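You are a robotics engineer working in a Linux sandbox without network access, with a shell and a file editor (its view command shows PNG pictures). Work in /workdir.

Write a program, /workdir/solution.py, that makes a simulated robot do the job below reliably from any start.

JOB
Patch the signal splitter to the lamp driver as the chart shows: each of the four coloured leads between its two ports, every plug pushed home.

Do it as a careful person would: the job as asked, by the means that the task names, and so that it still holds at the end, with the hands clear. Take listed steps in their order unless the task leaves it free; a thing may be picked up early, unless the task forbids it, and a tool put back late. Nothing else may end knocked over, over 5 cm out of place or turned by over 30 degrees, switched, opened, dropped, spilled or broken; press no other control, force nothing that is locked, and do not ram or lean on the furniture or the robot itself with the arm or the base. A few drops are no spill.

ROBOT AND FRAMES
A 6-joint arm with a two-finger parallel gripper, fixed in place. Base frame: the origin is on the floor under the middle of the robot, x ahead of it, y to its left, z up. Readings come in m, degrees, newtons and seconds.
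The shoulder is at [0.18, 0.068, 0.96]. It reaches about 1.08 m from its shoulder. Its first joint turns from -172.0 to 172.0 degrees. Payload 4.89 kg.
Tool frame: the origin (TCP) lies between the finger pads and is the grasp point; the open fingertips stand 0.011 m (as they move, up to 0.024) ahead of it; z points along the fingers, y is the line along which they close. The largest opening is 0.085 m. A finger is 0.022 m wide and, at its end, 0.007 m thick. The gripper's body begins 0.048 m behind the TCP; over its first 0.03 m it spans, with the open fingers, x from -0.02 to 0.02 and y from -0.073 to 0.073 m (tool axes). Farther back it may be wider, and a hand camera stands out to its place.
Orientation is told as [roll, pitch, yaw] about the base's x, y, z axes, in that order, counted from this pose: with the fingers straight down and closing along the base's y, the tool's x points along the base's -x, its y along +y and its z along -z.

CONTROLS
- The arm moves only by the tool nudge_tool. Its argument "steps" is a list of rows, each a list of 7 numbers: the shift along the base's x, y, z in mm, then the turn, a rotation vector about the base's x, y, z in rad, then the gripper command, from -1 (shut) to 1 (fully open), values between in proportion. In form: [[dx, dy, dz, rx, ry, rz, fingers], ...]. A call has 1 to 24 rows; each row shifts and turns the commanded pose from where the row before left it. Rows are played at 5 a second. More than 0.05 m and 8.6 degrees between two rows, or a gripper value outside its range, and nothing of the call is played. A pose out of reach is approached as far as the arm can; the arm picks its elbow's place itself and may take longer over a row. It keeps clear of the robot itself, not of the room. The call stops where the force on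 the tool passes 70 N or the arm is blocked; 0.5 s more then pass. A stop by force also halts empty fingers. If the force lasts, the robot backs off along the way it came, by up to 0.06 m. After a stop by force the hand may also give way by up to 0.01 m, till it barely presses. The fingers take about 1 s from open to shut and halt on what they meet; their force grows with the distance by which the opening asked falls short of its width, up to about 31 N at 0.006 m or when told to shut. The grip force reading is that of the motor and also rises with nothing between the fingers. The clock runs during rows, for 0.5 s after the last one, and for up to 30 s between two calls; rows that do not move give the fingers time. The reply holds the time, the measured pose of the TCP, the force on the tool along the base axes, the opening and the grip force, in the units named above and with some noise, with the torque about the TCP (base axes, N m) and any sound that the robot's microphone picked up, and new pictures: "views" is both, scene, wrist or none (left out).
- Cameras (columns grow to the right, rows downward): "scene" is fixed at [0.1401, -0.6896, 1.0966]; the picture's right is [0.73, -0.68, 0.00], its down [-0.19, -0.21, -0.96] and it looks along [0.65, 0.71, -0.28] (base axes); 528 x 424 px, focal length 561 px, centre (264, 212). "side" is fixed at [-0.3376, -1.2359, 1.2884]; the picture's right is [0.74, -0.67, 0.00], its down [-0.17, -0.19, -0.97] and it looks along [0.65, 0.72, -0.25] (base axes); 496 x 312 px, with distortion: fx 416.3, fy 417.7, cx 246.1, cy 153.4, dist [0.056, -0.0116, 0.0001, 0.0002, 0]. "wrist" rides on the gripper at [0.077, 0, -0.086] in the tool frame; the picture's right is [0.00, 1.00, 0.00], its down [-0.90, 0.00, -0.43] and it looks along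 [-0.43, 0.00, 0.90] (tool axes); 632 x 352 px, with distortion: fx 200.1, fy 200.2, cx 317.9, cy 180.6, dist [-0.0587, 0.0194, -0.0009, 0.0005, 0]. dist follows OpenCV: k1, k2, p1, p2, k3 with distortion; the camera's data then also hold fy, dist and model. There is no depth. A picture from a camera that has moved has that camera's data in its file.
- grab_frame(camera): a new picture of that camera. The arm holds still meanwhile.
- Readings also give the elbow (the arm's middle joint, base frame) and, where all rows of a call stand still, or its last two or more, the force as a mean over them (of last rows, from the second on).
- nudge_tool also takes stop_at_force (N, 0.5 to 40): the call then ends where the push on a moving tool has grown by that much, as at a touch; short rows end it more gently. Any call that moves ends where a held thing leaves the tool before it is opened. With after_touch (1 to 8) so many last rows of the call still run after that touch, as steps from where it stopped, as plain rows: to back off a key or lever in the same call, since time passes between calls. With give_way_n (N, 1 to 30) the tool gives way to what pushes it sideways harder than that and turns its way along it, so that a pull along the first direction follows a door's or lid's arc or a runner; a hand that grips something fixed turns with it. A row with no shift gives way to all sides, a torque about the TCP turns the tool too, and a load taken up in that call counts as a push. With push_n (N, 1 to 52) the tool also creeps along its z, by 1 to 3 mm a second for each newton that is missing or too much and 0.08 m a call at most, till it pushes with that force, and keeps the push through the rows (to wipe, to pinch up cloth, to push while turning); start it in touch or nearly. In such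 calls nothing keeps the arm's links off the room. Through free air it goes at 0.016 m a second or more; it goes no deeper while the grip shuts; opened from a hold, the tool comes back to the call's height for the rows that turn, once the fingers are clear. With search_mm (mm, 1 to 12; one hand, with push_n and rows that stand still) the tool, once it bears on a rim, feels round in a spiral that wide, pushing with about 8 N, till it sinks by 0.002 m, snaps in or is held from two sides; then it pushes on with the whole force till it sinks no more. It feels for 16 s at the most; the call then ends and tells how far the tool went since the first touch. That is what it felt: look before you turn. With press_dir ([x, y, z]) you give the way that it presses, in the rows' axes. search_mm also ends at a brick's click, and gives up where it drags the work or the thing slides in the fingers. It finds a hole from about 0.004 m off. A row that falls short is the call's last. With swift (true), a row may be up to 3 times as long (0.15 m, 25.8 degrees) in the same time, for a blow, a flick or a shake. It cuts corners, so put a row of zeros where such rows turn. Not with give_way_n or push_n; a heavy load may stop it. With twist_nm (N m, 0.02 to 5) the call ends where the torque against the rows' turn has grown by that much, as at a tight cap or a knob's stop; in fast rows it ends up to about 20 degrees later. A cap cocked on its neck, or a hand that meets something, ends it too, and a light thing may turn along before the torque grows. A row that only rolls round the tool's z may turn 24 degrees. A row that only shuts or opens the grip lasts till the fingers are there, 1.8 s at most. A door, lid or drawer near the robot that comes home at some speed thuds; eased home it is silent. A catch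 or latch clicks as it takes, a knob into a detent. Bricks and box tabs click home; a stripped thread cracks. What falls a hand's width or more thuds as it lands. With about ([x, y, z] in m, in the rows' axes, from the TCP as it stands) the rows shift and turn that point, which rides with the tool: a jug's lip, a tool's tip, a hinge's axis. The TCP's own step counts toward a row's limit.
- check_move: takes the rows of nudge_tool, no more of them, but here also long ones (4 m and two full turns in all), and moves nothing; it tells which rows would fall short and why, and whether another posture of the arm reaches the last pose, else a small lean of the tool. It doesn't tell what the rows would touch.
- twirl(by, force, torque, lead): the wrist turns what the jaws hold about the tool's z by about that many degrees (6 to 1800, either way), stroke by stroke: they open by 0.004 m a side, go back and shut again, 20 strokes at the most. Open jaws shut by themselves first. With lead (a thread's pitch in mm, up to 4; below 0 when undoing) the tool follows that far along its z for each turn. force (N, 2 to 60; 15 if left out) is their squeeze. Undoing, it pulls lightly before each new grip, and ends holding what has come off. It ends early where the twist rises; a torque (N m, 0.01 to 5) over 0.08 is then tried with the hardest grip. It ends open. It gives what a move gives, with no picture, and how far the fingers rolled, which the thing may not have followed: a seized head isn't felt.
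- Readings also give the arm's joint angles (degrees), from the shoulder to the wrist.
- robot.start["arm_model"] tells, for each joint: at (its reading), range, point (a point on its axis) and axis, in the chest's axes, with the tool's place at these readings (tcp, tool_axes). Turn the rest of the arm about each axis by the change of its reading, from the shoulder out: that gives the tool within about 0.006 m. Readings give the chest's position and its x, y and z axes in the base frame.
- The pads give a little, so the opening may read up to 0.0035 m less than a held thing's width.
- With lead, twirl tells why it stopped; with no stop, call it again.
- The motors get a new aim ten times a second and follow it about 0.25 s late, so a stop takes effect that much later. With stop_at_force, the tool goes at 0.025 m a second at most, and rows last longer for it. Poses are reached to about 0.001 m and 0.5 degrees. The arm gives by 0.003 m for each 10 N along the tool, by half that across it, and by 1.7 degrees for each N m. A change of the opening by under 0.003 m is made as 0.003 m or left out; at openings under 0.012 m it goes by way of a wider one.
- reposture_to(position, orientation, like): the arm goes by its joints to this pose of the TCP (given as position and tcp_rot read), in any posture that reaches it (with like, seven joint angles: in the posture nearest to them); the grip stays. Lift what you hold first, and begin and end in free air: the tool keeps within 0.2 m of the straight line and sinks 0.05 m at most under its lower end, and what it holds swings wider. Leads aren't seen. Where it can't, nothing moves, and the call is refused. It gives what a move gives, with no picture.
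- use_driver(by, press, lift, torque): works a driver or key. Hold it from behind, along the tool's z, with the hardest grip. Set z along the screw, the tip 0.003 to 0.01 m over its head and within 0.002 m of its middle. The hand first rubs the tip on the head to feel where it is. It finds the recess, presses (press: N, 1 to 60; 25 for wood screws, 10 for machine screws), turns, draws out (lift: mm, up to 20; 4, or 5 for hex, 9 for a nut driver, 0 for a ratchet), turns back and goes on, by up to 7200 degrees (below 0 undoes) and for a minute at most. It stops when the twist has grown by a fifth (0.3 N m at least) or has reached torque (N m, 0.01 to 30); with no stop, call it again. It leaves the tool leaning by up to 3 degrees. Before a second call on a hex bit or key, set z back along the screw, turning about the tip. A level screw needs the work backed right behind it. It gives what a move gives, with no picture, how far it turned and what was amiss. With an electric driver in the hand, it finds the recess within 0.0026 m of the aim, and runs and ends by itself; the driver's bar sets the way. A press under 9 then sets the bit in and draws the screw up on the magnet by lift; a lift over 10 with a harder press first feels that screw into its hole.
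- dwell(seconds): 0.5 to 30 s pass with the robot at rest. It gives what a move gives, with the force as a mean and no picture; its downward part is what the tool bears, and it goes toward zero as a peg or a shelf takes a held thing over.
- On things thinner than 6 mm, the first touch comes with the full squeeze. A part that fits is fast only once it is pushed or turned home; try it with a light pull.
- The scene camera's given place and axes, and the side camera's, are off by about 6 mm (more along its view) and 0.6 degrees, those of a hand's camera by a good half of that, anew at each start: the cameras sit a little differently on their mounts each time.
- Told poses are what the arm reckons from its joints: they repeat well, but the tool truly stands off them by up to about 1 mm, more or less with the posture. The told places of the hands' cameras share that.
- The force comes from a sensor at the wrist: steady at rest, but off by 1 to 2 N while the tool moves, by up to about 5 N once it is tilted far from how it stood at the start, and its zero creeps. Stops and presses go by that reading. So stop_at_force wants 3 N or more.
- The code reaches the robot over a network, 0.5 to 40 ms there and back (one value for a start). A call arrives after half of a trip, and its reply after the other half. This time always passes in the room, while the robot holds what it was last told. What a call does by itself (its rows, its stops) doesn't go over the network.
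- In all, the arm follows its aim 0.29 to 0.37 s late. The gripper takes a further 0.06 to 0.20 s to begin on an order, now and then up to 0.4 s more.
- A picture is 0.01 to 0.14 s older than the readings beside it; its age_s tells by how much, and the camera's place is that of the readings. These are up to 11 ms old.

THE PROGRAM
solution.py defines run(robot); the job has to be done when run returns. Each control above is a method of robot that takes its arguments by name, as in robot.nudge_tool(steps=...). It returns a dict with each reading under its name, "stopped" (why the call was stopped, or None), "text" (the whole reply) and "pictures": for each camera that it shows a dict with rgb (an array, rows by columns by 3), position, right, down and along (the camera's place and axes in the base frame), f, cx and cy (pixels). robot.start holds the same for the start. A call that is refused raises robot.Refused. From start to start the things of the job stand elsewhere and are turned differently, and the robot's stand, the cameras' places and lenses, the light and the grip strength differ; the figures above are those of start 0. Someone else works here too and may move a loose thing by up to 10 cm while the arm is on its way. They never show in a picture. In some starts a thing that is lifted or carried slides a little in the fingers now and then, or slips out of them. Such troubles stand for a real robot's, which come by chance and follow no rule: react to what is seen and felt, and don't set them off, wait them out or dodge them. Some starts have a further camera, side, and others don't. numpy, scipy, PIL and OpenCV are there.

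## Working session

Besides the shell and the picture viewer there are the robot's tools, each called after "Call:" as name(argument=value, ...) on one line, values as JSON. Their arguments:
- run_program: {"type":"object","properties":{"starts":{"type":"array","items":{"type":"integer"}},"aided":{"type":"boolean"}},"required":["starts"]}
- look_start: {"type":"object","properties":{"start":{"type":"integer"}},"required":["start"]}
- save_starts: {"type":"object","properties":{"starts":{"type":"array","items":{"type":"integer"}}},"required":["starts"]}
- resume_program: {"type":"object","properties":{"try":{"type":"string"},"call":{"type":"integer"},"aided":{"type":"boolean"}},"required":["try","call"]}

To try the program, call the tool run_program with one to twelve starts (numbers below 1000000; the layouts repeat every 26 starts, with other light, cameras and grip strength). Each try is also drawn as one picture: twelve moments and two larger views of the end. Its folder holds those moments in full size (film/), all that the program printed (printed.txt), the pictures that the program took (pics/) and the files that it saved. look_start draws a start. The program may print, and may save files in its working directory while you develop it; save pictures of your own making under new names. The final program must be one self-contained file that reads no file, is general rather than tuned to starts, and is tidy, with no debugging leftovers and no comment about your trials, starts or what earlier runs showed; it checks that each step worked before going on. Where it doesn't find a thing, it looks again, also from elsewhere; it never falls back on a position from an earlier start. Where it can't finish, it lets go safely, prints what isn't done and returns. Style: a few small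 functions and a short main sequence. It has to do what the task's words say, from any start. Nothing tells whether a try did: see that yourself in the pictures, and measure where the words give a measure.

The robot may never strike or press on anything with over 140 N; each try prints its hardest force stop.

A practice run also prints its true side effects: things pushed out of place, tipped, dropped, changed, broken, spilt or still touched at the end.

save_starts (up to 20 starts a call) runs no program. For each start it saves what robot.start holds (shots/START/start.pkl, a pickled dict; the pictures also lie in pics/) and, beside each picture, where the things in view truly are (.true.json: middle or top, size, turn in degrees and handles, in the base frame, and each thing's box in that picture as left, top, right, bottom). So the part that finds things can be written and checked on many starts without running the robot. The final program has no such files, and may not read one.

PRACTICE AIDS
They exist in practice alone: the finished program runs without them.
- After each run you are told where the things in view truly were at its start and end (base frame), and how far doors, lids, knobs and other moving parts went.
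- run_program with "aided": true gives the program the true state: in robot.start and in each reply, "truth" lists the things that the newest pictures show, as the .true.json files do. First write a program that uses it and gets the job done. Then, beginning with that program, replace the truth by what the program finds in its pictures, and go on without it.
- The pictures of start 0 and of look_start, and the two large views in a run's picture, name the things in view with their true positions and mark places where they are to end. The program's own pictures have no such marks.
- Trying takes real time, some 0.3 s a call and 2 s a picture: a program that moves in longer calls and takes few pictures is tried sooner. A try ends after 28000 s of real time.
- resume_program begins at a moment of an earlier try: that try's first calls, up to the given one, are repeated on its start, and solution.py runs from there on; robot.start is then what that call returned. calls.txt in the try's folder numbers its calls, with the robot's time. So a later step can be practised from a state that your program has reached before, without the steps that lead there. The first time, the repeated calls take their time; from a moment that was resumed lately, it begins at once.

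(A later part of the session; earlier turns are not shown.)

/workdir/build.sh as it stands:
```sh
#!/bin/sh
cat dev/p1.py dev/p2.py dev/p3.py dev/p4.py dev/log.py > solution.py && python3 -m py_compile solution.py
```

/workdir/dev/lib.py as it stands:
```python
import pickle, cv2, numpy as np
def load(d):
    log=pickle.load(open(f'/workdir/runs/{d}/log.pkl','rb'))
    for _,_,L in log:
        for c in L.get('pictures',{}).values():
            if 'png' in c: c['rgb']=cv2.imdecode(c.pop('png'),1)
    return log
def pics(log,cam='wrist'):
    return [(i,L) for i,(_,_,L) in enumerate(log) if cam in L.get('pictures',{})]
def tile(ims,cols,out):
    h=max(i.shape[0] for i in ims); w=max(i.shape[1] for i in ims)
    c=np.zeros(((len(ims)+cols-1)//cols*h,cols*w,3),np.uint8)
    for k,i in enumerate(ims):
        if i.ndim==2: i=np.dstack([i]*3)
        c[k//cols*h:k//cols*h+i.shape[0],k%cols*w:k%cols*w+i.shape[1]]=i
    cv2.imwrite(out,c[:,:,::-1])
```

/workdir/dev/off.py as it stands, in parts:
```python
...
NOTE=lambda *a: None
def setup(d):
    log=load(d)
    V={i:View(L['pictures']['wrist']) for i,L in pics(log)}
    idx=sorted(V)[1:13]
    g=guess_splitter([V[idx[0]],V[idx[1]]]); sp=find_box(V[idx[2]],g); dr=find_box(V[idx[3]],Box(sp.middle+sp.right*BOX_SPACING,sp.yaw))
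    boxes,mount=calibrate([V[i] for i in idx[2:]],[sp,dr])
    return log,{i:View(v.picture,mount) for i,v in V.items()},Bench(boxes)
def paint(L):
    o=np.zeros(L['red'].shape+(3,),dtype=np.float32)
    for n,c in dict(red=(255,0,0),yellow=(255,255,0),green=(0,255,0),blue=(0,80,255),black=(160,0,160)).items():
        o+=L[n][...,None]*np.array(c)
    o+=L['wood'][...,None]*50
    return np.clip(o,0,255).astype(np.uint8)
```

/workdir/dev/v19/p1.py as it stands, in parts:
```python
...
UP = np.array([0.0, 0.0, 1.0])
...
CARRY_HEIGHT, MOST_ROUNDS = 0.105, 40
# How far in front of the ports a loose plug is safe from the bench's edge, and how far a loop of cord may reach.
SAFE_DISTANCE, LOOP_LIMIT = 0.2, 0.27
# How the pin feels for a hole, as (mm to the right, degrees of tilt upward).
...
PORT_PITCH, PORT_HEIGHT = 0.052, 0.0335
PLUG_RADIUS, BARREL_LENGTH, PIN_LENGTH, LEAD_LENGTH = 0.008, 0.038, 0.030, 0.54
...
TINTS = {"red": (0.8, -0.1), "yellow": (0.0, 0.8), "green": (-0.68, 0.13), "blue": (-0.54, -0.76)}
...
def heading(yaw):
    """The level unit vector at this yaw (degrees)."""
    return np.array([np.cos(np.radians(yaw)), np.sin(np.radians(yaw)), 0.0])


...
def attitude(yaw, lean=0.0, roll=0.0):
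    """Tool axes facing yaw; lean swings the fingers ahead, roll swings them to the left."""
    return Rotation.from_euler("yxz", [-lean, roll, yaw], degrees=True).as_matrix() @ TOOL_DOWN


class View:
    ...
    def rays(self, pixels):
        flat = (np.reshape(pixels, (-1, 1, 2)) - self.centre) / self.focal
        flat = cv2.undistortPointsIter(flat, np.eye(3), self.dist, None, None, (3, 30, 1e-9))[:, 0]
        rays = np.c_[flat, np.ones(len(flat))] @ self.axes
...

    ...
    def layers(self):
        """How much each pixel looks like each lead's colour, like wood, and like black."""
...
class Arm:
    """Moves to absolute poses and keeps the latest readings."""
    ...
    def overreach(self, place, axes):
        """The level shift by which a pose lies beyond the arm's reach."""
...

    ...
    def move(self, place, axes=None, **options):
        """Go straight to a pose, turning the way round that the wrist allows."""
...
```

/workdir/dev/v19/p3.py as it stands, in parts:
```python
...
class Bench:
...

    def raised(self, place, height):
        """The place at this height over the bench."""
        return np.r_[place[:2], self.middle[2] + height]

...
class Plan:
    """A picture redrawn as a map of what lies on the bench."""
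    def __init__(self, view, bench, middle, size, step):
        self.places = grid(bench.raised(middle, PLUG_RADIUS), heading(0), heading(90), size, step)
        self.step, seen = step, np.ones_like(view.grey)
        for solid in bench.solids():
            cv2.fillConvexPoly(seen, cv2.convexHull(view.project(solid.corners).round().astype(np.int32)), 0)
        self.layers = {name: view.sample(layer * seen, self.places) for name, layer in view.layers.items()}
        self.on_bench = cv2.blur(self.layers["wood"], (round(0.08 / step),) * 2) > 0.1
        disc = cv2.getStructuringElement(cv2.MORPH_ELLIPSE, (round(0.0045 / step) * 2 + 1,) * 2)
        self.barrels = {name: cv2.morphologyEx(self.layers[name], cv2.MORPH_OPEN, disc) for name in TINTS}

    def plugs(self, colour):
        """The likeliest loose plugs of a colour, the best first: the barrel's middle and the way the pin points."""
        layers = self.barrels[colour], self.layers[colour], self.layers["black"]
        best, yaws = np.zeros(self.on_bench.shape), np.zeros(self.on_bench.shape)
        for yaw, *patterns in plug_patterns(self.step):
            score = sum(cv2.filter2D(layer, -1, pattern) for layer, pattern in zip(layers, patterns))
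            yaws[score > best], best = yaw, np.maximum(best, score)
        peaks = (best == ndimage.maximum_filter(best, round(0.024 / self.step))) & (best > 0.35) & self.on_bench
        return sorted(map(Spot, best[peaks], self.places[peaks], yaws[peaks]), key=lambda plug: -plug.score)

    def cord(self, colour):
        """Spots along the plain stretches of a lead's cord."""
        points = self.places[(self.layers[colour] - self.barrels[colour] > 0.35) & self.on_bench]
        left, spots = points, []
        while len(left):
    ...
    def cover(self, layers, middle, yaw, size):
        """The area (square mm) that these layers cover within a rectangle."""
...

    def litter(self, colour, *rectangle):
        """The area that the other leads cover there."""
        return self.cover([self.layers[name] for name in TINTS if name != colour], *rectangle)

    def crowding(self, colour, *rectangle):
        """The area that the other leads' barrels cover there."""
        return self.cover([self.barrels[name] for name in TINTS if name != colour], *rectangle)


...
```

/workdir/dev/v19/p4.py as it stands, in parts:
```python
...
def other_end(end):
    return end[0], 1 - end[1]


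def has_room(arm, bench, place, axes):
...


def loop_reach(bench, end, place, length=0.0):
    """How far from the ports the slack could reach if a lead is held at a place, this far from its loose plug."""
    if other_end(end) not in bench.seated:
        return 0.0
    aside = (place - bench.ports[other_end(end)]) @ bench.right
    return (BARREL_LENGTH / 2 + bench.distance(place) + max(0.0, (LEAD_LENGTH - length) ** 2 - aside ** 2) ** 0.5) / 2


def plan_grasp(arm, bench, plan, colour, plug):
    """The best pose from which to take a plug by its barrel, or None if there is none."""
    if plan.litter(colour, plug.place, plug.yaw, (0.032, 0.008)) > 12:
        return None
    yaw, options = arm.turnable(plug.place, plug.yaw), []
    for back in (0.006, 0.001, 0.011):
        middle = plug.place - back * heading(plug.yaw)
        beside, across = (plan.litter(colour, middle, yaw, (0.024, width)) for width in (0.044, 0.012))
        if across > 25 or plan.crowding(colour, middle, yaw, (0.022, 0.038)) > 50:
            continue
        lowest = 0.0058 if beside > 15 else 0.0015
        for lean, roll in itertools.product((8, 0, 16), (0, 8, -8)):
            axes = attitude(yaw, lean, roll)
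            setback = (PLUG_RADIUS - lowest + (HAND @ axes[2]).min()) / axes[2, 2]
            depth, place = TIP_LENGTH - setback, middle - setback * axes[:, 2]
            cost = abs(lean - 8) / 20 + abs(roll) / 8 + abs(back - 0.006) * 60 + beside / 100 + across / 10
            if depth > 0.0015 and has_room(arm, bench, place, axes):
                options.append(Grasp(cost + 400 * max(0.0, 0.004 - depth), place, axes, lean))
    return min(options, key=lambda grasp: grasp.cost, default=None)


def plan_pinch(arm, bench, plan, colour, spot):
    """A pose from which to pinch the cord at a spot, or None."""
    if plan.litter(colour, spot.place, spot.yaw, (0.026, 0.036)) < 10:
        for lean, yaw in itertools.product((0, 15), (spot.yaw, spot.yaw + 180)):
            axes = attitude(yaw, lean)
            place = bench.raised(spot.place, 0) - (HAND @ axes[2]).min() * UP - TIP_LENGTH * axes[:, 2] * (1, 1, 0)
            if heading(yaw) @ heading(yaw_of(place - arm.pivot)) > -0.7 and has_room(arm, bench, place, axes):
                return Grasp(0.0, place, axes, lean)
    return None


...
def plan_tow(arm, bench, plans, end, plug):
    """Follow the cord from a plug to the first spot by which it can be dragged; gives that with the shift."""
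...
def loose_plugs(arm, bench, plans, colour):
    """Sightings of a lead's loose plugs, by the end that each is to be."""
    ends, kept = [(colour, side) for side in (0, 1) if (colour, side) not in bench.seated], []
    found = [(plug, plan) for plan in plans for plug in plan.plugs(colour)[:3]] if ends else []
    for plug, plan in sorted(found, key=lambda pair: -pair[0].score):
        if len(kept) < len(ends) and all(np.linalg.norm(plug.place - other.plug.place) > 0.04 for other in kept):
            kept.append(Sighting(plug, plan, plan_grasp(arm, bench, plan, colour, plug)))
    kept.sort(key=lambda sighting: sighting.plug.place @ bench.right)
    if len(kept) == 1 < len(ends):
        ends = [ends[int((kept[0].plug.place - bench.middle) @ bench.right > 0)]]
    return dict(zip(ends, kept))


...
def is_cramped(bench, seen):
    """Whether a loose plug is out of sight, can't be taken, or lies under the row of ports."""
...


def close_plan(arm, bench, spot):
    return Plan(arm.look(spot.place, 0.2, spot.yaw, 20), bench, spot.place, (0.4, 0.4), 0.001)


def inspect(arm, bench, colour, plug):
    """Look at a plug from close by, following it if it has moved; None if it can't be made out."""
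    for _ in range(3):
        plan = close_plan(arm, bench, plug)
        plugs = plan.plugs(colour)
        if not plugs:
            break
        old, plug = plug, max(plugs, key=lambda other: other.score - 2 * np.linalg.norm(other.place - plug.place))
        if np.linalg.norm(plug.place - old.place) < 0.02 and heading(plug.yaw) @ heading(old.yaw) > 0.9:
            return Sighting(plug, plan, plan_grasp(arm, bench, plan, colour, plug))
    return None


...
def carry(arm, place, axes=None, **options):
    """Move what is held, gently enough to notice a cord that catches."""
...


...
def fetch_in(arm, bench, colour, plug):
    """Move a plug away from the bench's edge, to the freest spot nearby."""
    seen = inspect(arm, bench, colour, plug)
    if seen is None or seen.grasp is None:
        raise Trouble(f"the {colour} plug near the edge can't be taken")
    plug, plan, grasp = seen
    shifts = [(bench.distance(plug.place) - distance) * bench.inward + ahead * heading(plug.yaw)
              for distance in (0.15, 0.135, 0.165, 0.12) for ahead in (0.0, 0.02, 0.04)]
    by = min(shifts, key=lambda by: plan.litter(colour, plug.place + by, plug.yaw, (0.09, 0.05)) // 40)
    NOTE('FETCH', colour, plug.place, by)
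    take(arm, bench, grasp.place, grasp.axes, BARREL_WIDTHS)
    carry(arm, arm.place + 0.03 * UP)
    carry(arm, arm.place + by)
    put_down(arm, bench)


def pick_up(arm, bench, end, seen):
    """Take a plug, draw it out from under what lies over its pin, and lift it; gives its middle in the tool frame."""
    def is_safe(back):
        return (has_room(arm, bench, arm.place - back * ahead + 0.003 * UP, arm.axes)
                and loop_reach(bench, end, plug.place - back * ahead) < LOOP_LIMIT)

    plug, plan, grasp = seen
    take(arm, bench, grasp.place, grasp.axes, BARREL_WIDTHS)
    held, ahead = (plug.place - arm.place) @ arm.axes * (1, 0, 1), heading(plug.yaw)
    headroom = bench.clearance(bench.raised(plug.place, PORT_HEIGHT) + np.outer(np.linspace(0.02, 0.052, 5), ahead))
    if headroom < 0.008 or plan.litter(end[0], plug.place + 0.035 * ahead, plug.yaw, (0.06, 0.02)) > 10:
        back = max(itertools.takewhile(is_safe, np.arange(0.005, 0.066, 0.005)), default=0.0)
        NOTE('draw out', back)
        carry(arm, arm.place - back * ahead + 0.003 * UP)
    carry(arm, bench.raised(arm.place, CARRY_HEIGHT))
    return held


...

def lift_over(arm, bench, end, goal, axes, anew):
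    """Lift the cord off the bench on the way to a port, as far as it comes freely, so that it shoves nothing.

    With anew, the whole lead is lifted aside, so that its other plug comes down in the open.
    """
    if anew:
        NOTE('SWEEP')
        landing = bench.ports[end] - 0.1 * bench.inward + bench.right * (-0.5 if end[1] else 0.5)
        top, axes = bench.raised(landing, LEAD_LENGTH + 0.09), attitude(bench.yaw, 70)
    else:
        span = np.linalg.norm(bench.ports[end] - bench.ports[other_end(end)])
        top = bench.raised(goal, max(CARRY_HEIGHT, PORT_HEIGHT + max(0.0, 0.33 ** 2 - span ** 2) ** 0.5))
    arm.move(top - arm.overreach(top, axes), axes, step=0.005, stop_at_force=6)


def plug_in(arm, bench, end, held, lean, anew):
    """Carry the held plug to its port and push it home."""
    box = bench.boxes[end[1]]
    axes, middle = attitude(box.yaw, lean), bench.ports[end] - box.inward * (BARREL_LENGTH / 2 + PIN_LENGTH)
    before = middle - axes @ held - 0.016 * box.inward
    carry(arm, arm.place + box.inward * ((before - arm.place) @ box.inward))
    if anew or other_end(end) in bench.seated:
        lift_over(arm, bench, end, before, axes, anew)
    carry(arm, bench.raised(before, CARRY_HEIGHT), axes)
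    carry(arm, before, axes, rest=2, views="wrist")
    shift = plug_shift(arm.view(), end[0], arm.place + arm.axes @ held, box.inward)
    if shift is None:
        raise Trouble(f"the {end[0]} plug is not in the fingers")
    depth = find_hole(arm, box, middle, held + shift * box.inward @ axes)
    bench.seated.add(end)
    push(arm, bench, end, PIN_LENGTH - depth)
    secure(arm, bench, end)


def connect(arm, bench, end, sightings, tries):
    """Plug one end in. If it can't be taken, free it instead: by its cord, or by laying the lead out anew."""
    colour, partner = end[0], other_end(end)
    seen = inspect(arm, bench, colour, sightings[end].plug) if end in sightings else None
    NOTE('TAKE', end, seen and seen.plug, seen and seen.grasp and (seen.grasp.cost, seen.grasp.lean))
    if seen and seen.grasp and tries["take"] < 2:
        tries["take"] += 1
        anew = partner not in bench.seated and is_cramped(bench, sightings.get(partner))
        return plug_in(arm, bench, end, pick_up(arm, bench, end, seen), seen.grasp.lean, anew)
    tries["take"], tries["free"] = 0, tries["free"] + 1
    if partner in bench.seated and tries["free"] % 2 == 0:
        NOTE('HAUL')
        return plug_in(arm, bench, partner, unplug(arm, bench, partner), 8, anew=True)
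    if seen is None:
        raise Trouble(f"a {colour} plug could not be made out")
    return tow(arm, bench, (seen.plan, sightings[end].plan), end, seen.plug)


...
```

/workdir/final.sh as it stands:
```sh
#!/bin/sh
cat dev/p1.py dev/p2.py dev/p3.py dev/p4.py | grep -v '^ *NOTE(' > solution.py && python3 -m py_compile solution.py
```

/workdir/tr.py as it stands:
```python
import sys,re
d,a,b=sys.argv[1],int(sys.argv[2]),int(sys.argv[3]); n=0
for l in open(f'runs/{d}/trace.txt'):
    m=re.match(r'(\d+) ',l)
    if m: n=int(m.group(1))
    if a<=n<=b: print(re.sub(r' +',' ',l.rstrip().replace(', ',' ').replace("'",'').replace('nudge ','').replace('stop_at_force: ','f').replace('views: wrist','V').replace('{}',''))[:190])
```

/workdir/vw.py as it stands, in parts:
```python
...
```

View /workdir/v/a.png

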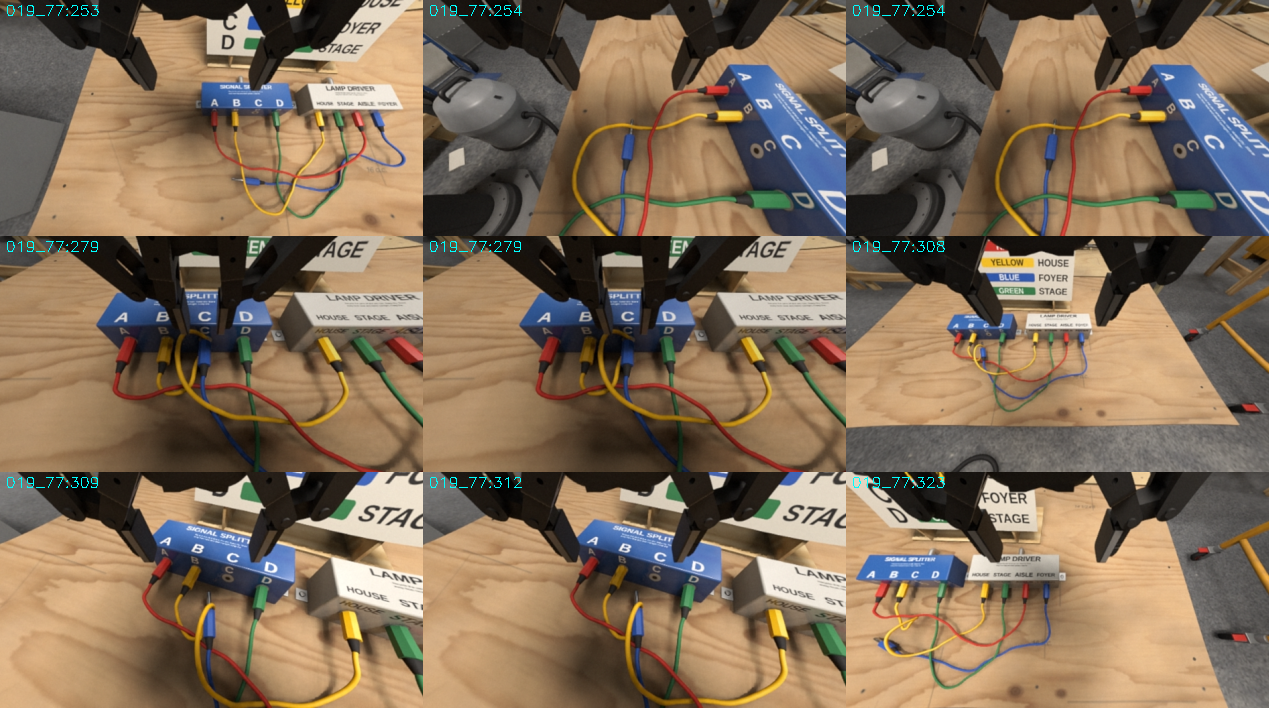

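```bash
cd /workdir && python3 tr.py 019_start77 254 317 | cut -c1-150 | awk 'NR<22 || !/ 1 \[/ || NR%3==0'
```

```text
254 14 [-120.6 -82.5 -138.2] g1.00 {V} -> 759.0 [0.756 0.1469 0.8425] [0.1 -7.8 89.7] [0.4 1.0 0.5] [-0.14 0.04 -0.01] 0.0848 0.1
 # TAKE (blue 0) Spot(score=0.9816158413887024 place=array([0.7555 0.1269 0.7287]) yaw=85.0) (0.0 8)
255 5 [ -1.2 -28.6 -16.8] g-0.39 -> 761.8 [0.7554 0.1187 0.8259] [0.3 -8.2 85.2] [0.6 0.5 0.4] [-0.06 0.06 0.01] 0.026 0.0
256 16 [ -0.6 -0.4 -78.4] g-0.39 {f6} -> 765.7 [0.7556 0.1187 0.7476] [-0.1 -7.8 84.7] [0.2 0.3 0.6] [-0.04 0.01 0.0] 0.026 0.0
257 3 [0. 0. 0.] g-1.00 -> 767.6 [0.7556 0.1187 0.7475] [-0.1 -7.8 84.7] [0.1 0.3 0.4] [-0.02 0.01 0.0] 0.016 33.0
 # draw out 0.0
258 1 [0. 0. 3.] g-1.00 {f9} -> 768.5 [0.7554 0.1188 0.7505] [-0.1 -7.8 84.7] [0.3 0.5 -0.3] [-0.05 0.05 -0.01] 0.016 32.7
259 16 [ 0. 0. 75.2] g-1.00 {f9} -> 772.4 [0.7555 0.1191 0.8251] [-0.1 -7.9 84.7] [0.5 0.0 -1.2] [0.05 -0.04 -0.01] 0.016 32.8
260 19 [90.8 0. 0. ] g-1.00 {f9} -> 777.0 [0.8458 0.1186 0.8254] [-0.1 -7.9 84.7] [-0.5 0.4 -0.2] [-0.03 0.01 -0.02] 0.016 32.7
261 11 [ 0.5 -9.6 0.5] g-1.00 {f6} -> 779.9 [0.8461 0.1091 0.8255] [-0.1 -8.0 0.3] [0.0 1.3 0.4] [-0.19 0.03 0.0] 0.016 32.9
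262 1 [ 0.2 -0.1 0.2] g-1.00 {f9} -> 780.8 [0.8468 0.1083 0.8253] [-0.1 -8.0 -0.2] [-0.2 1.0 0.2] [-0.14 0.0 0.02] 0.016 32.9
263 13 [ -0.5 0.7 -52.3] g-1.00 {f9 V} -> 784.1 [0.8464 0.1092 0.7729] [0.0 -8.0 -0.2] [0.0 0.8 1.3] [-0.11 0.01 -0.01] 0.016 32.7
 # shift 1.85 -3.2 0.85
264 3 [12.2 -0.2 0.1] g-1.00 -> 785.5 [0.8587 0.1096 0.7725] [-0.1 -8.0 -0.1] [-1.4 0.0 0.9] [-0.06 -0.02 0.02] 0.016 33.0
265 12 [22.9 -0.6 0.5] g-1.00 {f15} -> 788.6 [0.8799 0.1088 0.7734] [-0.2 -7.8 -0.3] [-5.8 -1.7 1.1] [-0.1 0.06 -0.08] 0.016 32.8
 # poke 0 0 [14.3 -0.2 0.4]
266 4 [14. 0. 0.] g-1.00 -> 790.1 [0.8913 0.1088 0.7733] [-0.2 -7.4 -0.3] [-16.4 -1.9 4.3] [-0.11 0.17 -0.09] 0.016 32.4
267 1 [2. 0. 0.] g-1.00 -> 791.1 [0.892 0.1088 0.7736] [-0.2 -7.3 -0.4] [-20.9 -1.9 5.8] [-0.15 0.19 -0.13] 0.016 32.5
268 1 [2. 0. 0.] g-1.00 -> 792.0 [0.8928 0.1088 0.773] [-0.1 -6.8 -0.2] [-26.6 -2.6 5.1] [-0.14 0.33 -0.15] 0.016 32.5
269 1 [2. 0. 0.] g-1.00 -> 792.9 [0.8937 0.1087 0.7728] [0.0 -6.5 -0.1] [-28.7 -2.9 5.4] [-0.13 0.48 -0.13] 0.016 33.3
270 1 [2. 0. 0.] g-1.00 -> 793.8 [0.8948 0.1088 0.7726] [-0.1 -6.4 -0.1] [-28.9 -4.2 5.3] [-0.15 0.5 -0.13] 0.016 32.8
273 1 [2. 0. 0.] g-1.00 -> 796.6 [0.9003 0.1085 0.7714] [0.0 -6.4 -0.1] [-29.9 -2.8 3.8] [-0.13 0.43 -0.12] 0.016 33.0
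 # push False [14.2 0. 0. ] [-33.6 -3.1 2.8]
276 2 [-10.1 -0. 0. ] g-1.00 -> 799.5 [0.9032 0.1088 0.7708] [0.0 -7.4 -0.1] [0.3 -2.8 -3.4] [-0.13 0.28 -0.11] 0.016 32.9
277 3 [0. 0. 0.] g-0.39 -> 801.5 [0.9031 0.1085 0.7708] [0.0 -7.3 -0.1] [-0.7 -0.7 0.8] [-0.1 -0.01 -0.02] 0.026 0.0
278 3 [ 0. 0. 54.9] g-0.39 -> 802.8 [0.9037 0.1097 0.8277] [0.0 -8.0 -0.1] [0.1 0.1 0.7] [-0.01 0.01 -0.02] 0.0265 0.0
279 4 [-8.1 -0.7 -2. ] g-0.39 {V} -> 804.3 [0.8954 0.1088 0.8263] [0.0 -8.0 -0.1] [0.3 0.6 0.5] [-0.07 0.05 -0.01] 0.0265 0.1
 # shift 1.84 -2.7 1.0
 # REGRIP 0.002749999999999978
280 5 [-32.4 0.2 -0.6] g-0.39 -> 806.1 [0.8629 0.1087 0.8252] [0.0 -8.0 0.4] [0.4 0.8 0.9] [-0.12 0.08 -0.02] 0.0265 0.0
281 11 [ 0.1 0.3 -54.2] g-0.39 {f6} -> 809.2 [0.8629 0.1087 0.772] [0.1 -7.9 -0.1] [-0.1 0.4 2.1] [-0.04 0.05 0.0] 0.0265 0.3
282 3 [0. 0. 0.] g-1.00 -> 810.9 [0.8629 0.1095 0.7711] [0.2 -7.9 -0.1] [-0.6 2.9 1.4] [-0.02 0.11 0.01] 0.0097 32.7
285 1 [2. 0. 0.] g-1.00 -> 813.6 [0.8631 0.1094 0.7708] [0.2 -7.0 -0.2] [-20.1 2.2 5.3] [-0.01 0.3 -0.01] 0.0097 33.0
288 1 [2. 0. 0.] g-1.00 -> 816.4 [0.8654 0.1092 0.7705] [0.1 -6.2 -0.2] [-32.7 0.1 6.3] [-0.04 0.54 -0.03] 0.0101 32.6
291 1 [2. 0. 0.] g-1.00 -> 819.1 [0.8677 0.1089 0.77] [0.0 -5.6 -0.2] [-45.7 0.0 7.6] [-0.11 0.66 -0.07] 0.0107 33.2
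 # push False [50. 0. 0.] [-51.8 -1.7 9.3]
293 2 [-15.5 -0. 0. ] g-1.00 -> 821.2 [0.8672 0.1089 0.7697] [0.1 -7.4 -0.2] [-5.1 1.9 0.6] [-0.1 0.21 -0.03] 0.0107 32.8
294 3 [0. 0. 0.] g-0.39 -> 823.7 [0.8669 0.109 0.7701] [0.2 -7.3 -0.2] [0.0 0.2 1.4] [-0.13 0.08 -0.02] 0.026 0.0
295 3 [ 0. 0. 55.6] g-0.39 -> 825.1 [0.868 0.109 0.8266] [0.2 -8.0 -0.2] [0.5 0.7 0.4] [-0.09 0.06 -0.02] 0.026 0.0
296 5 [27.6 0. -0.9] g-0.39 {V} -> 826.8 [0.8958 0.1084 0.8253] [0.2 -8.0 -0.2] [-0.5 0.4 0.7] [-0.07 -0.06 -0.01] 0.026 0.0
 # shift 1.79 -2.2 1.0
297 4 [-0.2 0.6 0.4] g-0.39 {V} -> 828.4 [0.8958 0.1095 0.8265] [-0.3 -8.0 0.2] [0.1 0.9 0.6] [-0.14 0.0 -0.02] 0.026 0.0
 # shift 1.76 -2.7 1.0
298 5 [-5.3 -0.5 -0.8] g-0.39 -> 830.2 [0.8904 0.1091 0.8252] [-0.3 -8.0 0.2] [0.5 0.7 0.7] [-0.1 0.07 -0.02] 0.026 0.1
299 11 [ 0.1 -0.1 -54.2] g-0.39 {f6} -> 833.1 [0.8907 0.1089 0.7719] [0.4 -8.0 0.1] [0.0 0.5 1.0] [-0.08 0.03 -0.02] 0.026 0.1
300 3 [0. 0. 0.] g-1.00 -> 835.2 [0.8894 0.1087 0.7709] [0.4 -7.8 -0.6] [-2.9 -0.7 0.8] [-0.09 0.13 -0.15] 0.0155 32.6
301 13 [-50. -0. 0.] g-1.00 -> 838.5 [0.8412 0.1088 0.771] [0.4 -8.1 -0.1] [1.7 1.5 0.6] [-0.08 0.07 -0.04] 0.0155 33.0
302 11 [ 0. 0. 54.7] g-1.00 {f9} -> 841.4 [0.8411 0.1106 0.8242] [0.5 -8.2 -0.2] [3.2 3.7 -5.0] [0.01 -0.15 -0.09] 0.0155 33.3
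 # TROUBLE (blue 0) the blue plug would not go home
303 2 [-6.6 -0. 0. ] g-1.00 {f9} -> 842.5 [0.8356 0.111 0.8245] [0.6 -8.4 -0.2] [5.8 5.3 -5.9] [-0.01 -0.09 -0.1] 0.0155 32.7
304 15 [ 0. 0. -73.8] g-1.00 {f5} -> 846.3 [0.8347 0.1095 0.7532] [0.5 -8.1 -0.1] [1.6 2.3 2.4] [-0.03 0.0 -0.05] 0.0155 32.9
305 3 [0. 0. 0.] g-0.39 -> 847.8 [0.8342 0.1088 0.7537] [0.5 -8.1 -0.1] [0.4 0.7 1.2] [-0.14 0.06 -0.01] 0.0265 0.1
306 4 [ 0. 0. 72.] g-0.39 -> 849.3 [0.8337 0.1089 0.8247] [0.5 -8.1 -0.1] [0.1 0.6 0.1] [-0.08 0.01 -0.03] 0.0265 0.0
307 9 [-118.4 11. 217.9] g1.00 {V} -> 851.8 [0.7156 0.1203 1.0423] [-0.1 -5.9 -0.1] [0.3 0.6 0.4] [-0.07 0.04 -0.01] 0.0853 0.0
308 9 [ -0.3 -240.4 0.3] g1.00 {V} -> 854.5 [0.716 -0.1195 1.0427] [0.0 -5.9 -0.1] [0.3 1.1 0.6] [-0.16 0.03 -0.02] 0.0853 0.1
 # choose [(-3.5 (blue 0))]
309 11 [ 162.1 248.2 -200.5] g1.00 {V} -> 859.1 [0.8779 0.1288 0.8421] [-0.1 -7.9 20.3] [0.1 0.2 0.1] [-0.03 0.02 -0.01] 0.0853 0.0
 # TAKE (blue 0) Spot(score=1.016636610031128 place=array([0.8535 0.1139 0.7287]) yaw=20.0) None
 # TROUBLE (blue 0) there is no room to take the blue lead
310 8 [-90.4 71.1 164.3] g1.00 {V} -> 862.5 [0.7874 0.2001 1.0064] [0.1 -0.1 0.0] [0.3 0.0 0.2] [0.0 0.04 -0.01] 0.0853 0.1
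311 13 [ 0.1 -400.2 -0. ] g1.00 {V} -> 865.9 [0.7872 -0.2004 1.0064] [0.1 -0.1 0.0] [0.2 0.8 0.5] [-0.1 0.03 0.01] 0.0853 0.2
 # choose [(-2.0 (blue 0))]
312 12 [ 86.9 335.1 -164.2] g1.00 {V} -> 870.8 [0.8739 0.1346 0.8426] [-0.3 -7.8 20.0] [0.0 0.2 0.2] [-0.03 -0.01 -0.01] 0.0853 0.0
 # TAKE (blue 0) Spot(score=0.9125074148178101 place=array([0.8525 0.1129 0.7287]) yaw=20.0) (3.7534894657135007 0)
313 5 [-22.3 -22. -16.9] g-0.39 -> 873.5 [0.8521 0.1127 0.8255] [0.3 0.0 19.9] [0.8 0.8 0.4] [-0.1 0.12 -0.01] 0.026 0.0
314 16 [ -0.5 -0.1 -75. ] g-0.39 {f6} -> 877.4 [0.8521 0.1129 0.7503] [-0.2 -0.2 19.9] [0.5 0.8 0.6] [-0.12 0.07 0.01] 0.026 0.0
315 3 [0. 0. 0.] g-1.00 -> 879.1 [0.8521 0.1129 0.7503] [-0.2 -0.2 19.9] [0.2 0.7 0.4] [-0.13 0.07 0.03] 0.0155 32.9
 # draw out 0.015
316 4 [-14.1 -5.1 3. ] g-1.00 {f9} -> 880.7 [0.8386 0.1079 0.7537] [-0.1 -0.3 19.7] [3.1 3.0 0.3] [-0.05 0.07 -0.08] 0.0155 32.4
317 15 [ 0. 0. 72.] g-1.00 {f9} -> 884.0 [0.8386 0.1099 0.8049] [-0.2 -0.5 19.4] [3.6 4.6 -3.5] [-0.11 -0.09 -0.13] 0.0151 32.7 stopped in row 14: the
 # TROUBLE (blue 0) the lead caught on something
```

```bash
cd /workdir && python3 tr.py 019_start83 147 166 | cut -c1-150; python3 vw.py 3 0.67 0 019_83:147,155,170 019_80:129,130,133,225,237,238 019_81:227,228,229; grep -h "Looking" runs/019_start83/printed.txt
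```

```text
147 10 [-100.2 74.3 -141.7] g1.00 {V} -> 448.2 [0.5803 -0.3548 0.8426] [0.1 -7.9 -59.9] [1.0 0.6 0.2] [-0.11 0.14 -0.01] 0.0853 0.0
 # TAKE (yellow 1) Spot(score=1.0103164911270142 place=array([ 0.5732 -0.3419 0.7286]) yaw=305.0) (2.318455429077148 0)
148 6 [-10.5 17.8 -17. ] g-0.39 -> 451.1 [0.5699 -0.3373 0.8257] [0.2 0.1 -55.1] [0.0 0.1 0.3] [-0.04 0.01 0.03] 0.026 0.1
149 16 [ -0.1 0.3 -75.3] g-0.39 {f6} -> 454.9 [0.5701 -0.3376 0.7502] [-0.3 0.0 -55.1] [-0.6 0.2 0.4] [-0.05 -0.08 0.02] 0.026 0.0
150 3 [0. 0. 0.] g-1.00 -> 456.6 [0.5701 -0.3377 0.7502] [-0.4 0.0 -55.1] [-0.6 0.2 0.5] [-0.05 -0.05 0.03] 0.0161 31.6
151 16 [ 0. 0. 75.4] g-1.00 {f9} -> 460.4 [0.5695 -0.3374 0.8255] [-0.4 0.0 -55.1] [0.3 0.2 -0.6] [-0.05 0.05 -0.01] 0.0161 32.5
152 17 [80.5 -0. 0. ] g-1.00 {f9} -> 464.5 [0.6503 -0.3372 0.826] [-0.4 0.0 -55.1] [-0.2 0.3 -0.9] [-0.07 -0.02 0.02] 0.0161 31.9
153 24 [-0.1 71.1 96. ] g-1.00 {f6} -> 470.0 [0.65 -0.2651 0.9216] [0.0 0.4 -25.0] [0.1 0.5 -0.8] [-0.1 0.0 0.02] 0.0161 31.4
154 20 [-0.1 59.3 80. ] g-1.00 {f6} -> 474.7 [0.6506 -0.2052 1.0016] [0.2 0.3 0.1] [0.5 -0.1 -0.7] [-0.01 0.06 0.0] 0.0161 31.9
155 24 [ -0.4 -1.1 -117.3] g-1.00 {f9} -> 480.2 [0.6496 -0.2046 0.8841] [-0.3 -0.1 0.0] [0.3 0.3 -0.3] [-0.06 0.05 0.02] 0.0155 31.6
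156 12 [ -0.2 -0.5 -58.7] g-1.00 {f9} -> 483.2 [0.6501 -0.2049 0.8254] [-0.3 -0.1 0.1] [0.2 0.1 -0.6] [-0.06 0.0 0.02] 0.0155 31.8
157 12 [ -0. -1.9 -49.8] g-1.00 {f9 V} -> 486.3 [0.6504 -0.2069 0.775] [-0.3 -0.1 0.0] [0.1 0.0 -0.2] [-0.01 0.02 0.04] 0.0152 32.0
 # shift 1.82 -3.7 0.6
158 3 [12.4 0.2 0.6] g-1.00 -> 487.6 [0.6626 -0.2067 0.7757] [-0.3 -0.1 0.1] [0.0 0.0 -0.1] [-0.05 0.01 0.02] 0.0152 31.8
159 12 [23.2 -0. -0.1] g-1.00 {f15} -> 489.9 [0.6712 -0.2072 0.7761] [-0.1 0.3 0.0] [0.3 0.4 0.3] [-0.08 0.05 0.02] 0.0152 31.6 stopped in row 9: the 
 # poke 0 0 [ 1.4 -0.5 0.5]
160 1 [-8.4 0.5 -0.5] g-1.00 -> 490.8 [0.6632 -0.2062 0.7755] [0.2 -0.1 0.0] [0.3 0.2 0.2] [-0.05 0.05 0.02] 0.0152 31.2
161 2 [ 1.1 -0.5 0.2] g-1.00 -> 491.8 [0.6637 -0.2064 0.7757] [-0.6 3.8 0.0] [0.2 0.2 -0.3] [-0.05 0.04 0.01] 0.0152 31.6
162 12 [23.6 -0.3 -0. ] g-1.00 {f15} -> 493.9 [0.6712 -0.2073 0.7756] [-0.6 4.3 0.0] [-0.6 0.2 0.1] [-0.06 -0.09 0.0] 0.0152 31.5 stopped in row 8: th
 # poke 0 -4 [-0.1 -0.6 -0.1]
163 1 [-6.9 0.6 0.1] g-1.00 -> 494.8 [0.6642 -0.2064 0.7753] [-0.2 4.0 0.0] [-0.1 0.3 0.1] [-0.06 -0.02 0.01] 0.0152 31.4
164 3 [-2.9 -0.3 0.2] g-1.00 -> 495.9 [0.6612 -0.2069 0.7761] [-0.7 -4.2 0.0] [1.0 0.5 0.0] [-0.07 0.15 0.01] 0.0 24.0 stopped in row 3: the held thin
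165 12 [23.1 0.2 -0.6] g-1.00 {f15} -> 499.0 [0.6838 -0.2071 0.775] [-0.6 -4.1 0.0] [0.0 0.3 0.3] [-0.07 0.01 0.01] 0.0 24.5
 # poke 0 4 [15.5 -0.4 -0.5]
 # TROUBLE (yellow 1) the plug slipped from the fingers
166 3 [0. 0. 0.] g-0.39 -> 500.8 [0.6838 -0.2071 0.775] [-0.6 -4.1 0.0] [0.0 0.4 0.3] [-0.07 0.01 0.02] 0.026 0.2
Looking again: the chart could not be read.
```

View /workdir/v/a.png

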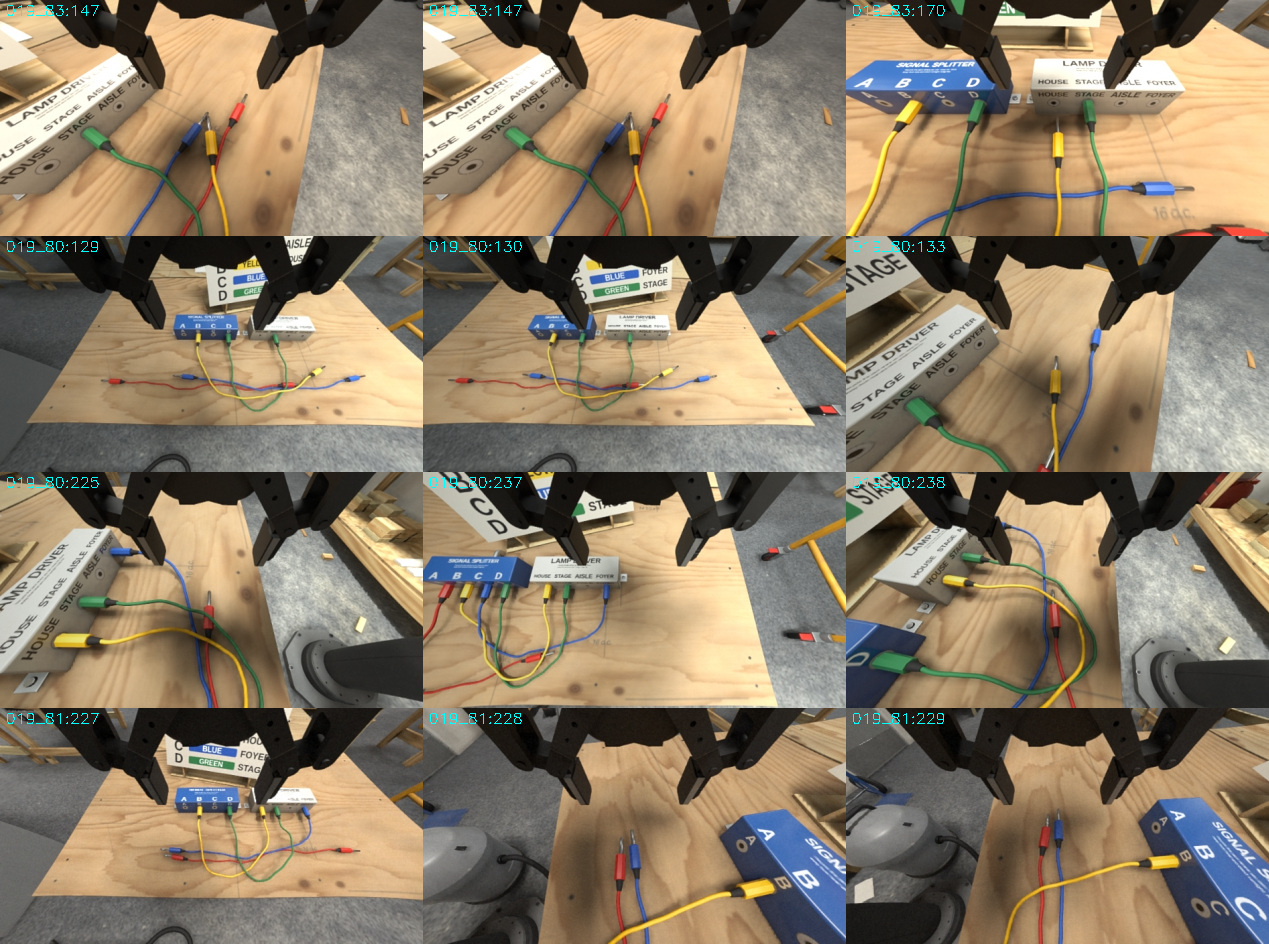

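```bash
cd /workdir && python3 - <<'E'
def sub(f,a,b):
    s=open(f).read(); assert s.count(a)==1,(f,a,s.count(a)); open(f,'w').write(s.replace(a,b))
p1,p3,p4='dev/p1.py','dev/p3.py','dev/p4.py'
sub(p1,"SAFE_DISTANCE, LOOP_LIMIT = 0.2, 0.27","SAFE_DISTANCE, LOOP_LIMIT = 0.21, 0.27")
sub(p3,'''        self.barrels = {name: cv2.morphologyEx(self.layers[name], cv2.MORPH_OPEN, disc) for name in TINTS}

    def plugs(self, colour):
''','''        self.barrels = {name: cv2.morphologyEx(self.layers[name], cv2.MORPH_OPEN, disc) for name in TINTS}
        self.plugs = {name: self.find_plugs(name) if bench.loose(name) else [] for name in TINTS}
        self.bodies = {name: self.outline(self.plugs[name][:len(bench.loose(name))]) for name in TINTS}

    def outline(self, plugs):
        """A layer of these plugs, each with its collar and its pin."""
        layer = np.zeros(self.on_bench.shape)
        for plug in (plug for plug in plugs if plug.score > 0.6):
            along, across = ((self.places - plug.place) @ heading(plug.yaw + turn) for turn in (0, 90))
            half = np.interp(along, [-0.031, -0.02, -0.019, 0.019, 0.02, 0.049],
                             [0.003, 0.006, PLUG_RADIUS, PLUG_RADIUS, 0.003, 0.003], left=0, right=0)
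            layer[np.abs(across) < half] = 1
        return layer

    def find_plugs(self, colour):
''')
sub(p3,'''        return self.cover([self.layers[name] for name in TINTS if name != colour], *rectangle)

    def crowding(self, colour, *rectangle):
        """The area that the other leads' barrels cover there."""
        return self.cover([self.barrels[name] for name in TINTS if name != colour], *rectangle)
''','''        return self.cover([self.layers[name] for name in TINTS if name != colour], *rectangle)

    def crowding(self, colour, *rectangle):
        """The area that the other leads' plugs cover there."""
        return self.cover([self.bodies[name] for name in TINTS if name != colour], *rectangle)
''')
sub(p3,'''    def raised(self''','''    def loose(self, colour):
        """The ends of a lead that are not in their ports."""
        return [(colour, side) for side in (0, 1) if (colour, side) not in self.seated]

    def raised(self''')
sub(p4,'''    ends, kept = [(colour, side) for side in (0, 1) if (colour, side) not in bench.seated], []
    found = [(plug, plan) for plan in plans for plug in plan.plugs(colour)[:3]] if ends else []
''','''    ends, kept = bench.loose(colour), []
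    found = [(plug, plan) for plan in plans for plug in plan.plugs[colour][:3]]
''')
sub(p4,"plugs = plan.plugs(colour)","plugs = plan.plugs[colour]")
sub(p4,"plan.crowding(colour, middle, yaw, (0.022, 0.038)) > 50","plan.crowding(colour, middle, yaw, (0.022, 0.038)) > 20")
sub(p4,'''    if plan.litter(colour, spot.place, spot.yaw, (0.026, 0.036)) < 10:
''','''    footprint = spot.place, spot.yaw, (0.026, 0.04)
    if plan.litter(colour, *footprint) + plan.crowding(colour, *footprint) < 12:
''')
sub(p4,'''def loop_reach(bench, end, place, length=0.0):
    """How far from the ports the slack could reach if a lead is held at a place, this far from its loose plug."""
    if other_end(end) not in bench.seated:
        return 0.0
''','''def loop_reach(bench, end, place, length):
    """How far from the ports a lead, held this far from its loose plug, could shove one that is wholly loose."""
    if other_end(end) not in bench.seated or all(len(bench.loose(colour)) < 2 for colour in TINTS):
        return 0.0
''')
sub(p4,'''for distance in (0.15, 0.135, 0.165, 0.12) for''','''for distance in (0.18, 0.195, 0.165, 0.15) for''')
sub(p4,'''def pick_up(arm, bench, end, seen):
    """Take a plug, draw it out from under what lies over its pin, and lift it; gives its middle in the tool frame."""
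    def is_safe(back):
        return (has_room(arm, bench, arm.place - back * ahead + 0.003 * UP, arm.axes)
                and loop_reach(bench, end, plug.place - back * ahead) < LOOP_LIMIT)

''','''def pick_up(arm, bench, colour, seen):
    """Take a plug, draw it out from under what lies over its pin, and lift it; gives its middle in the tool frame."""
''')
sub(p4,'''plan.litter(end[0], plug.place + 0.035 * ahead, plug.yaw, (0.06, 0.02)) > 10:
        back = max(itertools.takewhile(is_safe, np.arange(0.005, 0.066, 0.005)), default=0.0)
        NOTE('draw out', back)
        carry(arm, arm.place - back * ahead + 0.003 * UP)
''','''plan.litter(colour, plug.place + 0.035 * ahead, plug.yaw, (0.06, 0.02)) > 10:
        steps = [arm.place - back * ahead + 0.003 * UP for back in np.arange(0.005, 0.066, 0.005)]
        NOTE('draw out')
        carry(arm, [arm.place, *itertools.takewhile(lambda place: has_room(arm, bench, place, arm.axes), steps)][-1])
''')
a=open(p4).read()
i=a.index('def lift_over'); j=a.index('    carry(arm, bench.raised(before, CARRY_HEIGHT), axes)')
a=a[:i]+'''def lift_over(arm, bench, end, goal, axes, landing):
    """Lift the cord off the bench on the way to a port, as far as it comes freely, so that it shoves nothing.

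    With a landing, the whole lead is lifted, so that its other plug comes down there.
    """
    if landing is not None:
        NOTE('SWEEP', landing)
        top, axes = bench.raised(landing, LEAD_LENGTH + 0.09), attitude(bench.yaw, 70)
    else:
        span = np.linalg.norm(bench.ports[end] - bench.ports[other_end(end)])
        top = bench.raised(goal, max(CARRY_HEIGHT, PORT_HEIGHT + max(0.0, 0.33 ** 2 - span ** 2) ** 0.5))
    arm.move(top - arm.overreach(top, axes), axes, step=0.005, stop_at_force=6)


def plug_in(arm, bench, end, held, lean, landing):
    """Carry the held plug to its port and push it home."""
    box = bench.boxes[end[1]]
    axes, middle = attitude(box.yaw, lean), bench.ports[end] - box.inward * (BARREL_LENGTH / 2 + PIN_LENGTH)
    before = middle - axes @ held - 0.016 * box.inward
    carry(arm, arm.place + box.inward * ((before - arm.place) @ box.inward))
    if landing is not None or other_end(end) in bench.seated:
        lift_over(arm, bench, end, before, axes, landing)
'''+a[j:]
open(p4,'w').write(a)
sub(p4,'''        anew = partner not in bench.seated and is_cramped(bench, sightings.get(partner))
        return plug_in(arm, bench, end, pick_up(arm, bench, end, seen), seen.grasp.lean, anew)''','''        anew = partner not in bench.seated and is_cramped(bench, sightings.get(partner))
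        landing = plan_landing(bench, sightings, end) if anew else None
        return plug_in(arm, bench, end, pick_up(arm, bench, colour, seen), seen.grasp.lean, landing)''')
sub(p4,"8, anew=True)","8, plan_landing(bench, sightings, partner))")
sub(p4,'''def close_plan(''','''def plan_landing(bench, sightings, end):
    """Where to let a lead hang by this end, so that its other plug comes to lie clear of the other leads' plugs."""
    def room(landing):
        rest = bench.raised(landing - 0.09 * aside - 0.025 * bench.inward, PLUG_RADIUS)
        gaps = [seen.plug.place - rest for other, seen in sightings.items() if other[0] != end[0]]
        return min([0.045] + [np.hypot(gap @ bench.inward, 0.5 * gap @ aside) for gap in gaps])

    aside = -bench.right if end[1] else bench.right
    return max((bench.ports[end] + 0.5 * aside - back * bench.inward for back in (0.1, 0.07, 0.13)), key=room)


def close_plan(''')
E
cat > dev/x5.py <<'E'
exec(open('/workdir/dev/off.py').read())
class A(Arm):
    def __init__(s): s.pivot=np.array([0.18,0.068,0.96])
arm=A(); ims=[]
for d,i,c,seated in [('019_start90',74,'yellow',[('yellow',1)]),('019_start90',144,'blue',[('yellow',1),('blue',1)]),('019_start81',228,'blue',[('yellow',1),('blue',1),('yellow',0),('green',0),('green',1)]),('015_start64',185,'green',[(c,s) for c in('red','blue','yellow') for s in (0,1)]),('015_start64',94,'green',[('yellow',0),('yellow',1)]),('019_start83',147,'yellow',[('yellow',0),('green',0),('green',1)])]:
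    log,V,b=setup(d); chart={'red':(0,2),'yellow':(1,0),'blue':(2,3),'green':(3,1)}
    b.ports={(n,s):b.boxes[s].ports[chart[n][s]] for n in chart for s in (0,1)}; b.seated=set(seated)
    arm.pivot=Arm(type('R',(),{'start':log[0][2]})).pivot
    v=V[i]; r=v.rays([[318,190]])[0]; mid=v.eye+r*(0.728-v.eye[2])/r[2]
    t=time.time(); P=Plan(v,b,mid,(0.4,0.4),0.001); t=time.time()-t
    plug=max(P.plugs[c],key=lambda p:p.score-2*np.linalg.norm(p.place-mid)); g=plan_grasp(arm,b,P,c,plug)
    try: tw=plan_tow(arm,b,[P],(c,0 if (c,0) not in seated else 1),plug)
    except Trouble as e: tw=e
    print(d,i,round(t,1),plug,g and g.cost,tw)
    im=paint(P.layers); im[sum(P.bodies.values())>0]//=2; im[sum(P.bodies.values())>0]+=100; ims.append(im)
tile(ims,3,'v/a.png')
E
python3 dev/x5.py
```

```text
019_start90 74 3.8 Spot(score=1.0679388046264648, place=array([0.7764, 0.309 , 0.7284]), yaw=70.0) None (Spot(score=1.0, place=array([0.7575, 0.2471, 0.7284]), yaw=80.41620809197718), array([0.13, 0.  , 0.  ]))
019_start90 144 3.8 Spot(score=1.0075339078903198, place=array([0.777 , 0.1858, 0.7284]), yaw=85.0) None (Spot(score=1.0, place=array([0.7731, 0.1297, 0.7284]), yaw=-264.99180438060694), array([-0.03 , -0.052,  0.   ]))
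019_start81 228 1.9 Spot(score=0.979226291179657, place=array([0.6707, 0.1354, 0.7278]), yaw=85.0) None (Spot(score=1.0, place=array([0.6661, 0.0781, 0.7278]), yaw=-265.9471261815053), array([-0.0564, -0.0205,  0.    ]))
015_start64 185 1.0 Spot(score=0.9032684564590454, place=array([ 0.9347, -0.358 ,  0.7275]), yaw=285.0) 0.5569011700590543 there is no room to take the green lead
015_start64 94 2.8 Spot(score=0.94134521484375, place=array([0.8759, 0.174 , 0.7275]), yaw=95.0) None there is no room to take the green lead
019_start83 147 2.9 Spot(score=1.0095621347427368, place=array([ 0.5725, -0.3406,  0.728 ]), yaw=305.0) 2.311652750968933 there is no room to take the yellow lead
```

View /workdir/v/a.png

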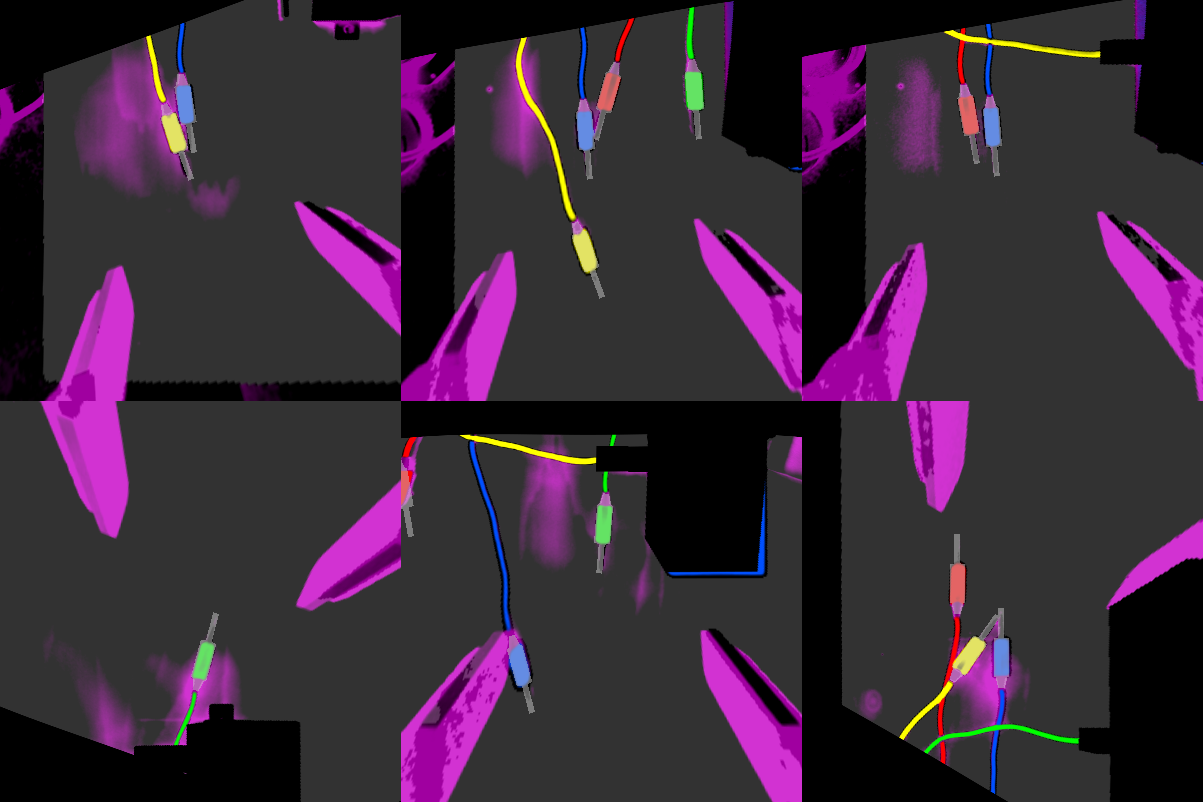

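```bash
cd /workdir && ./build.sh
```

```text
(no output)
```

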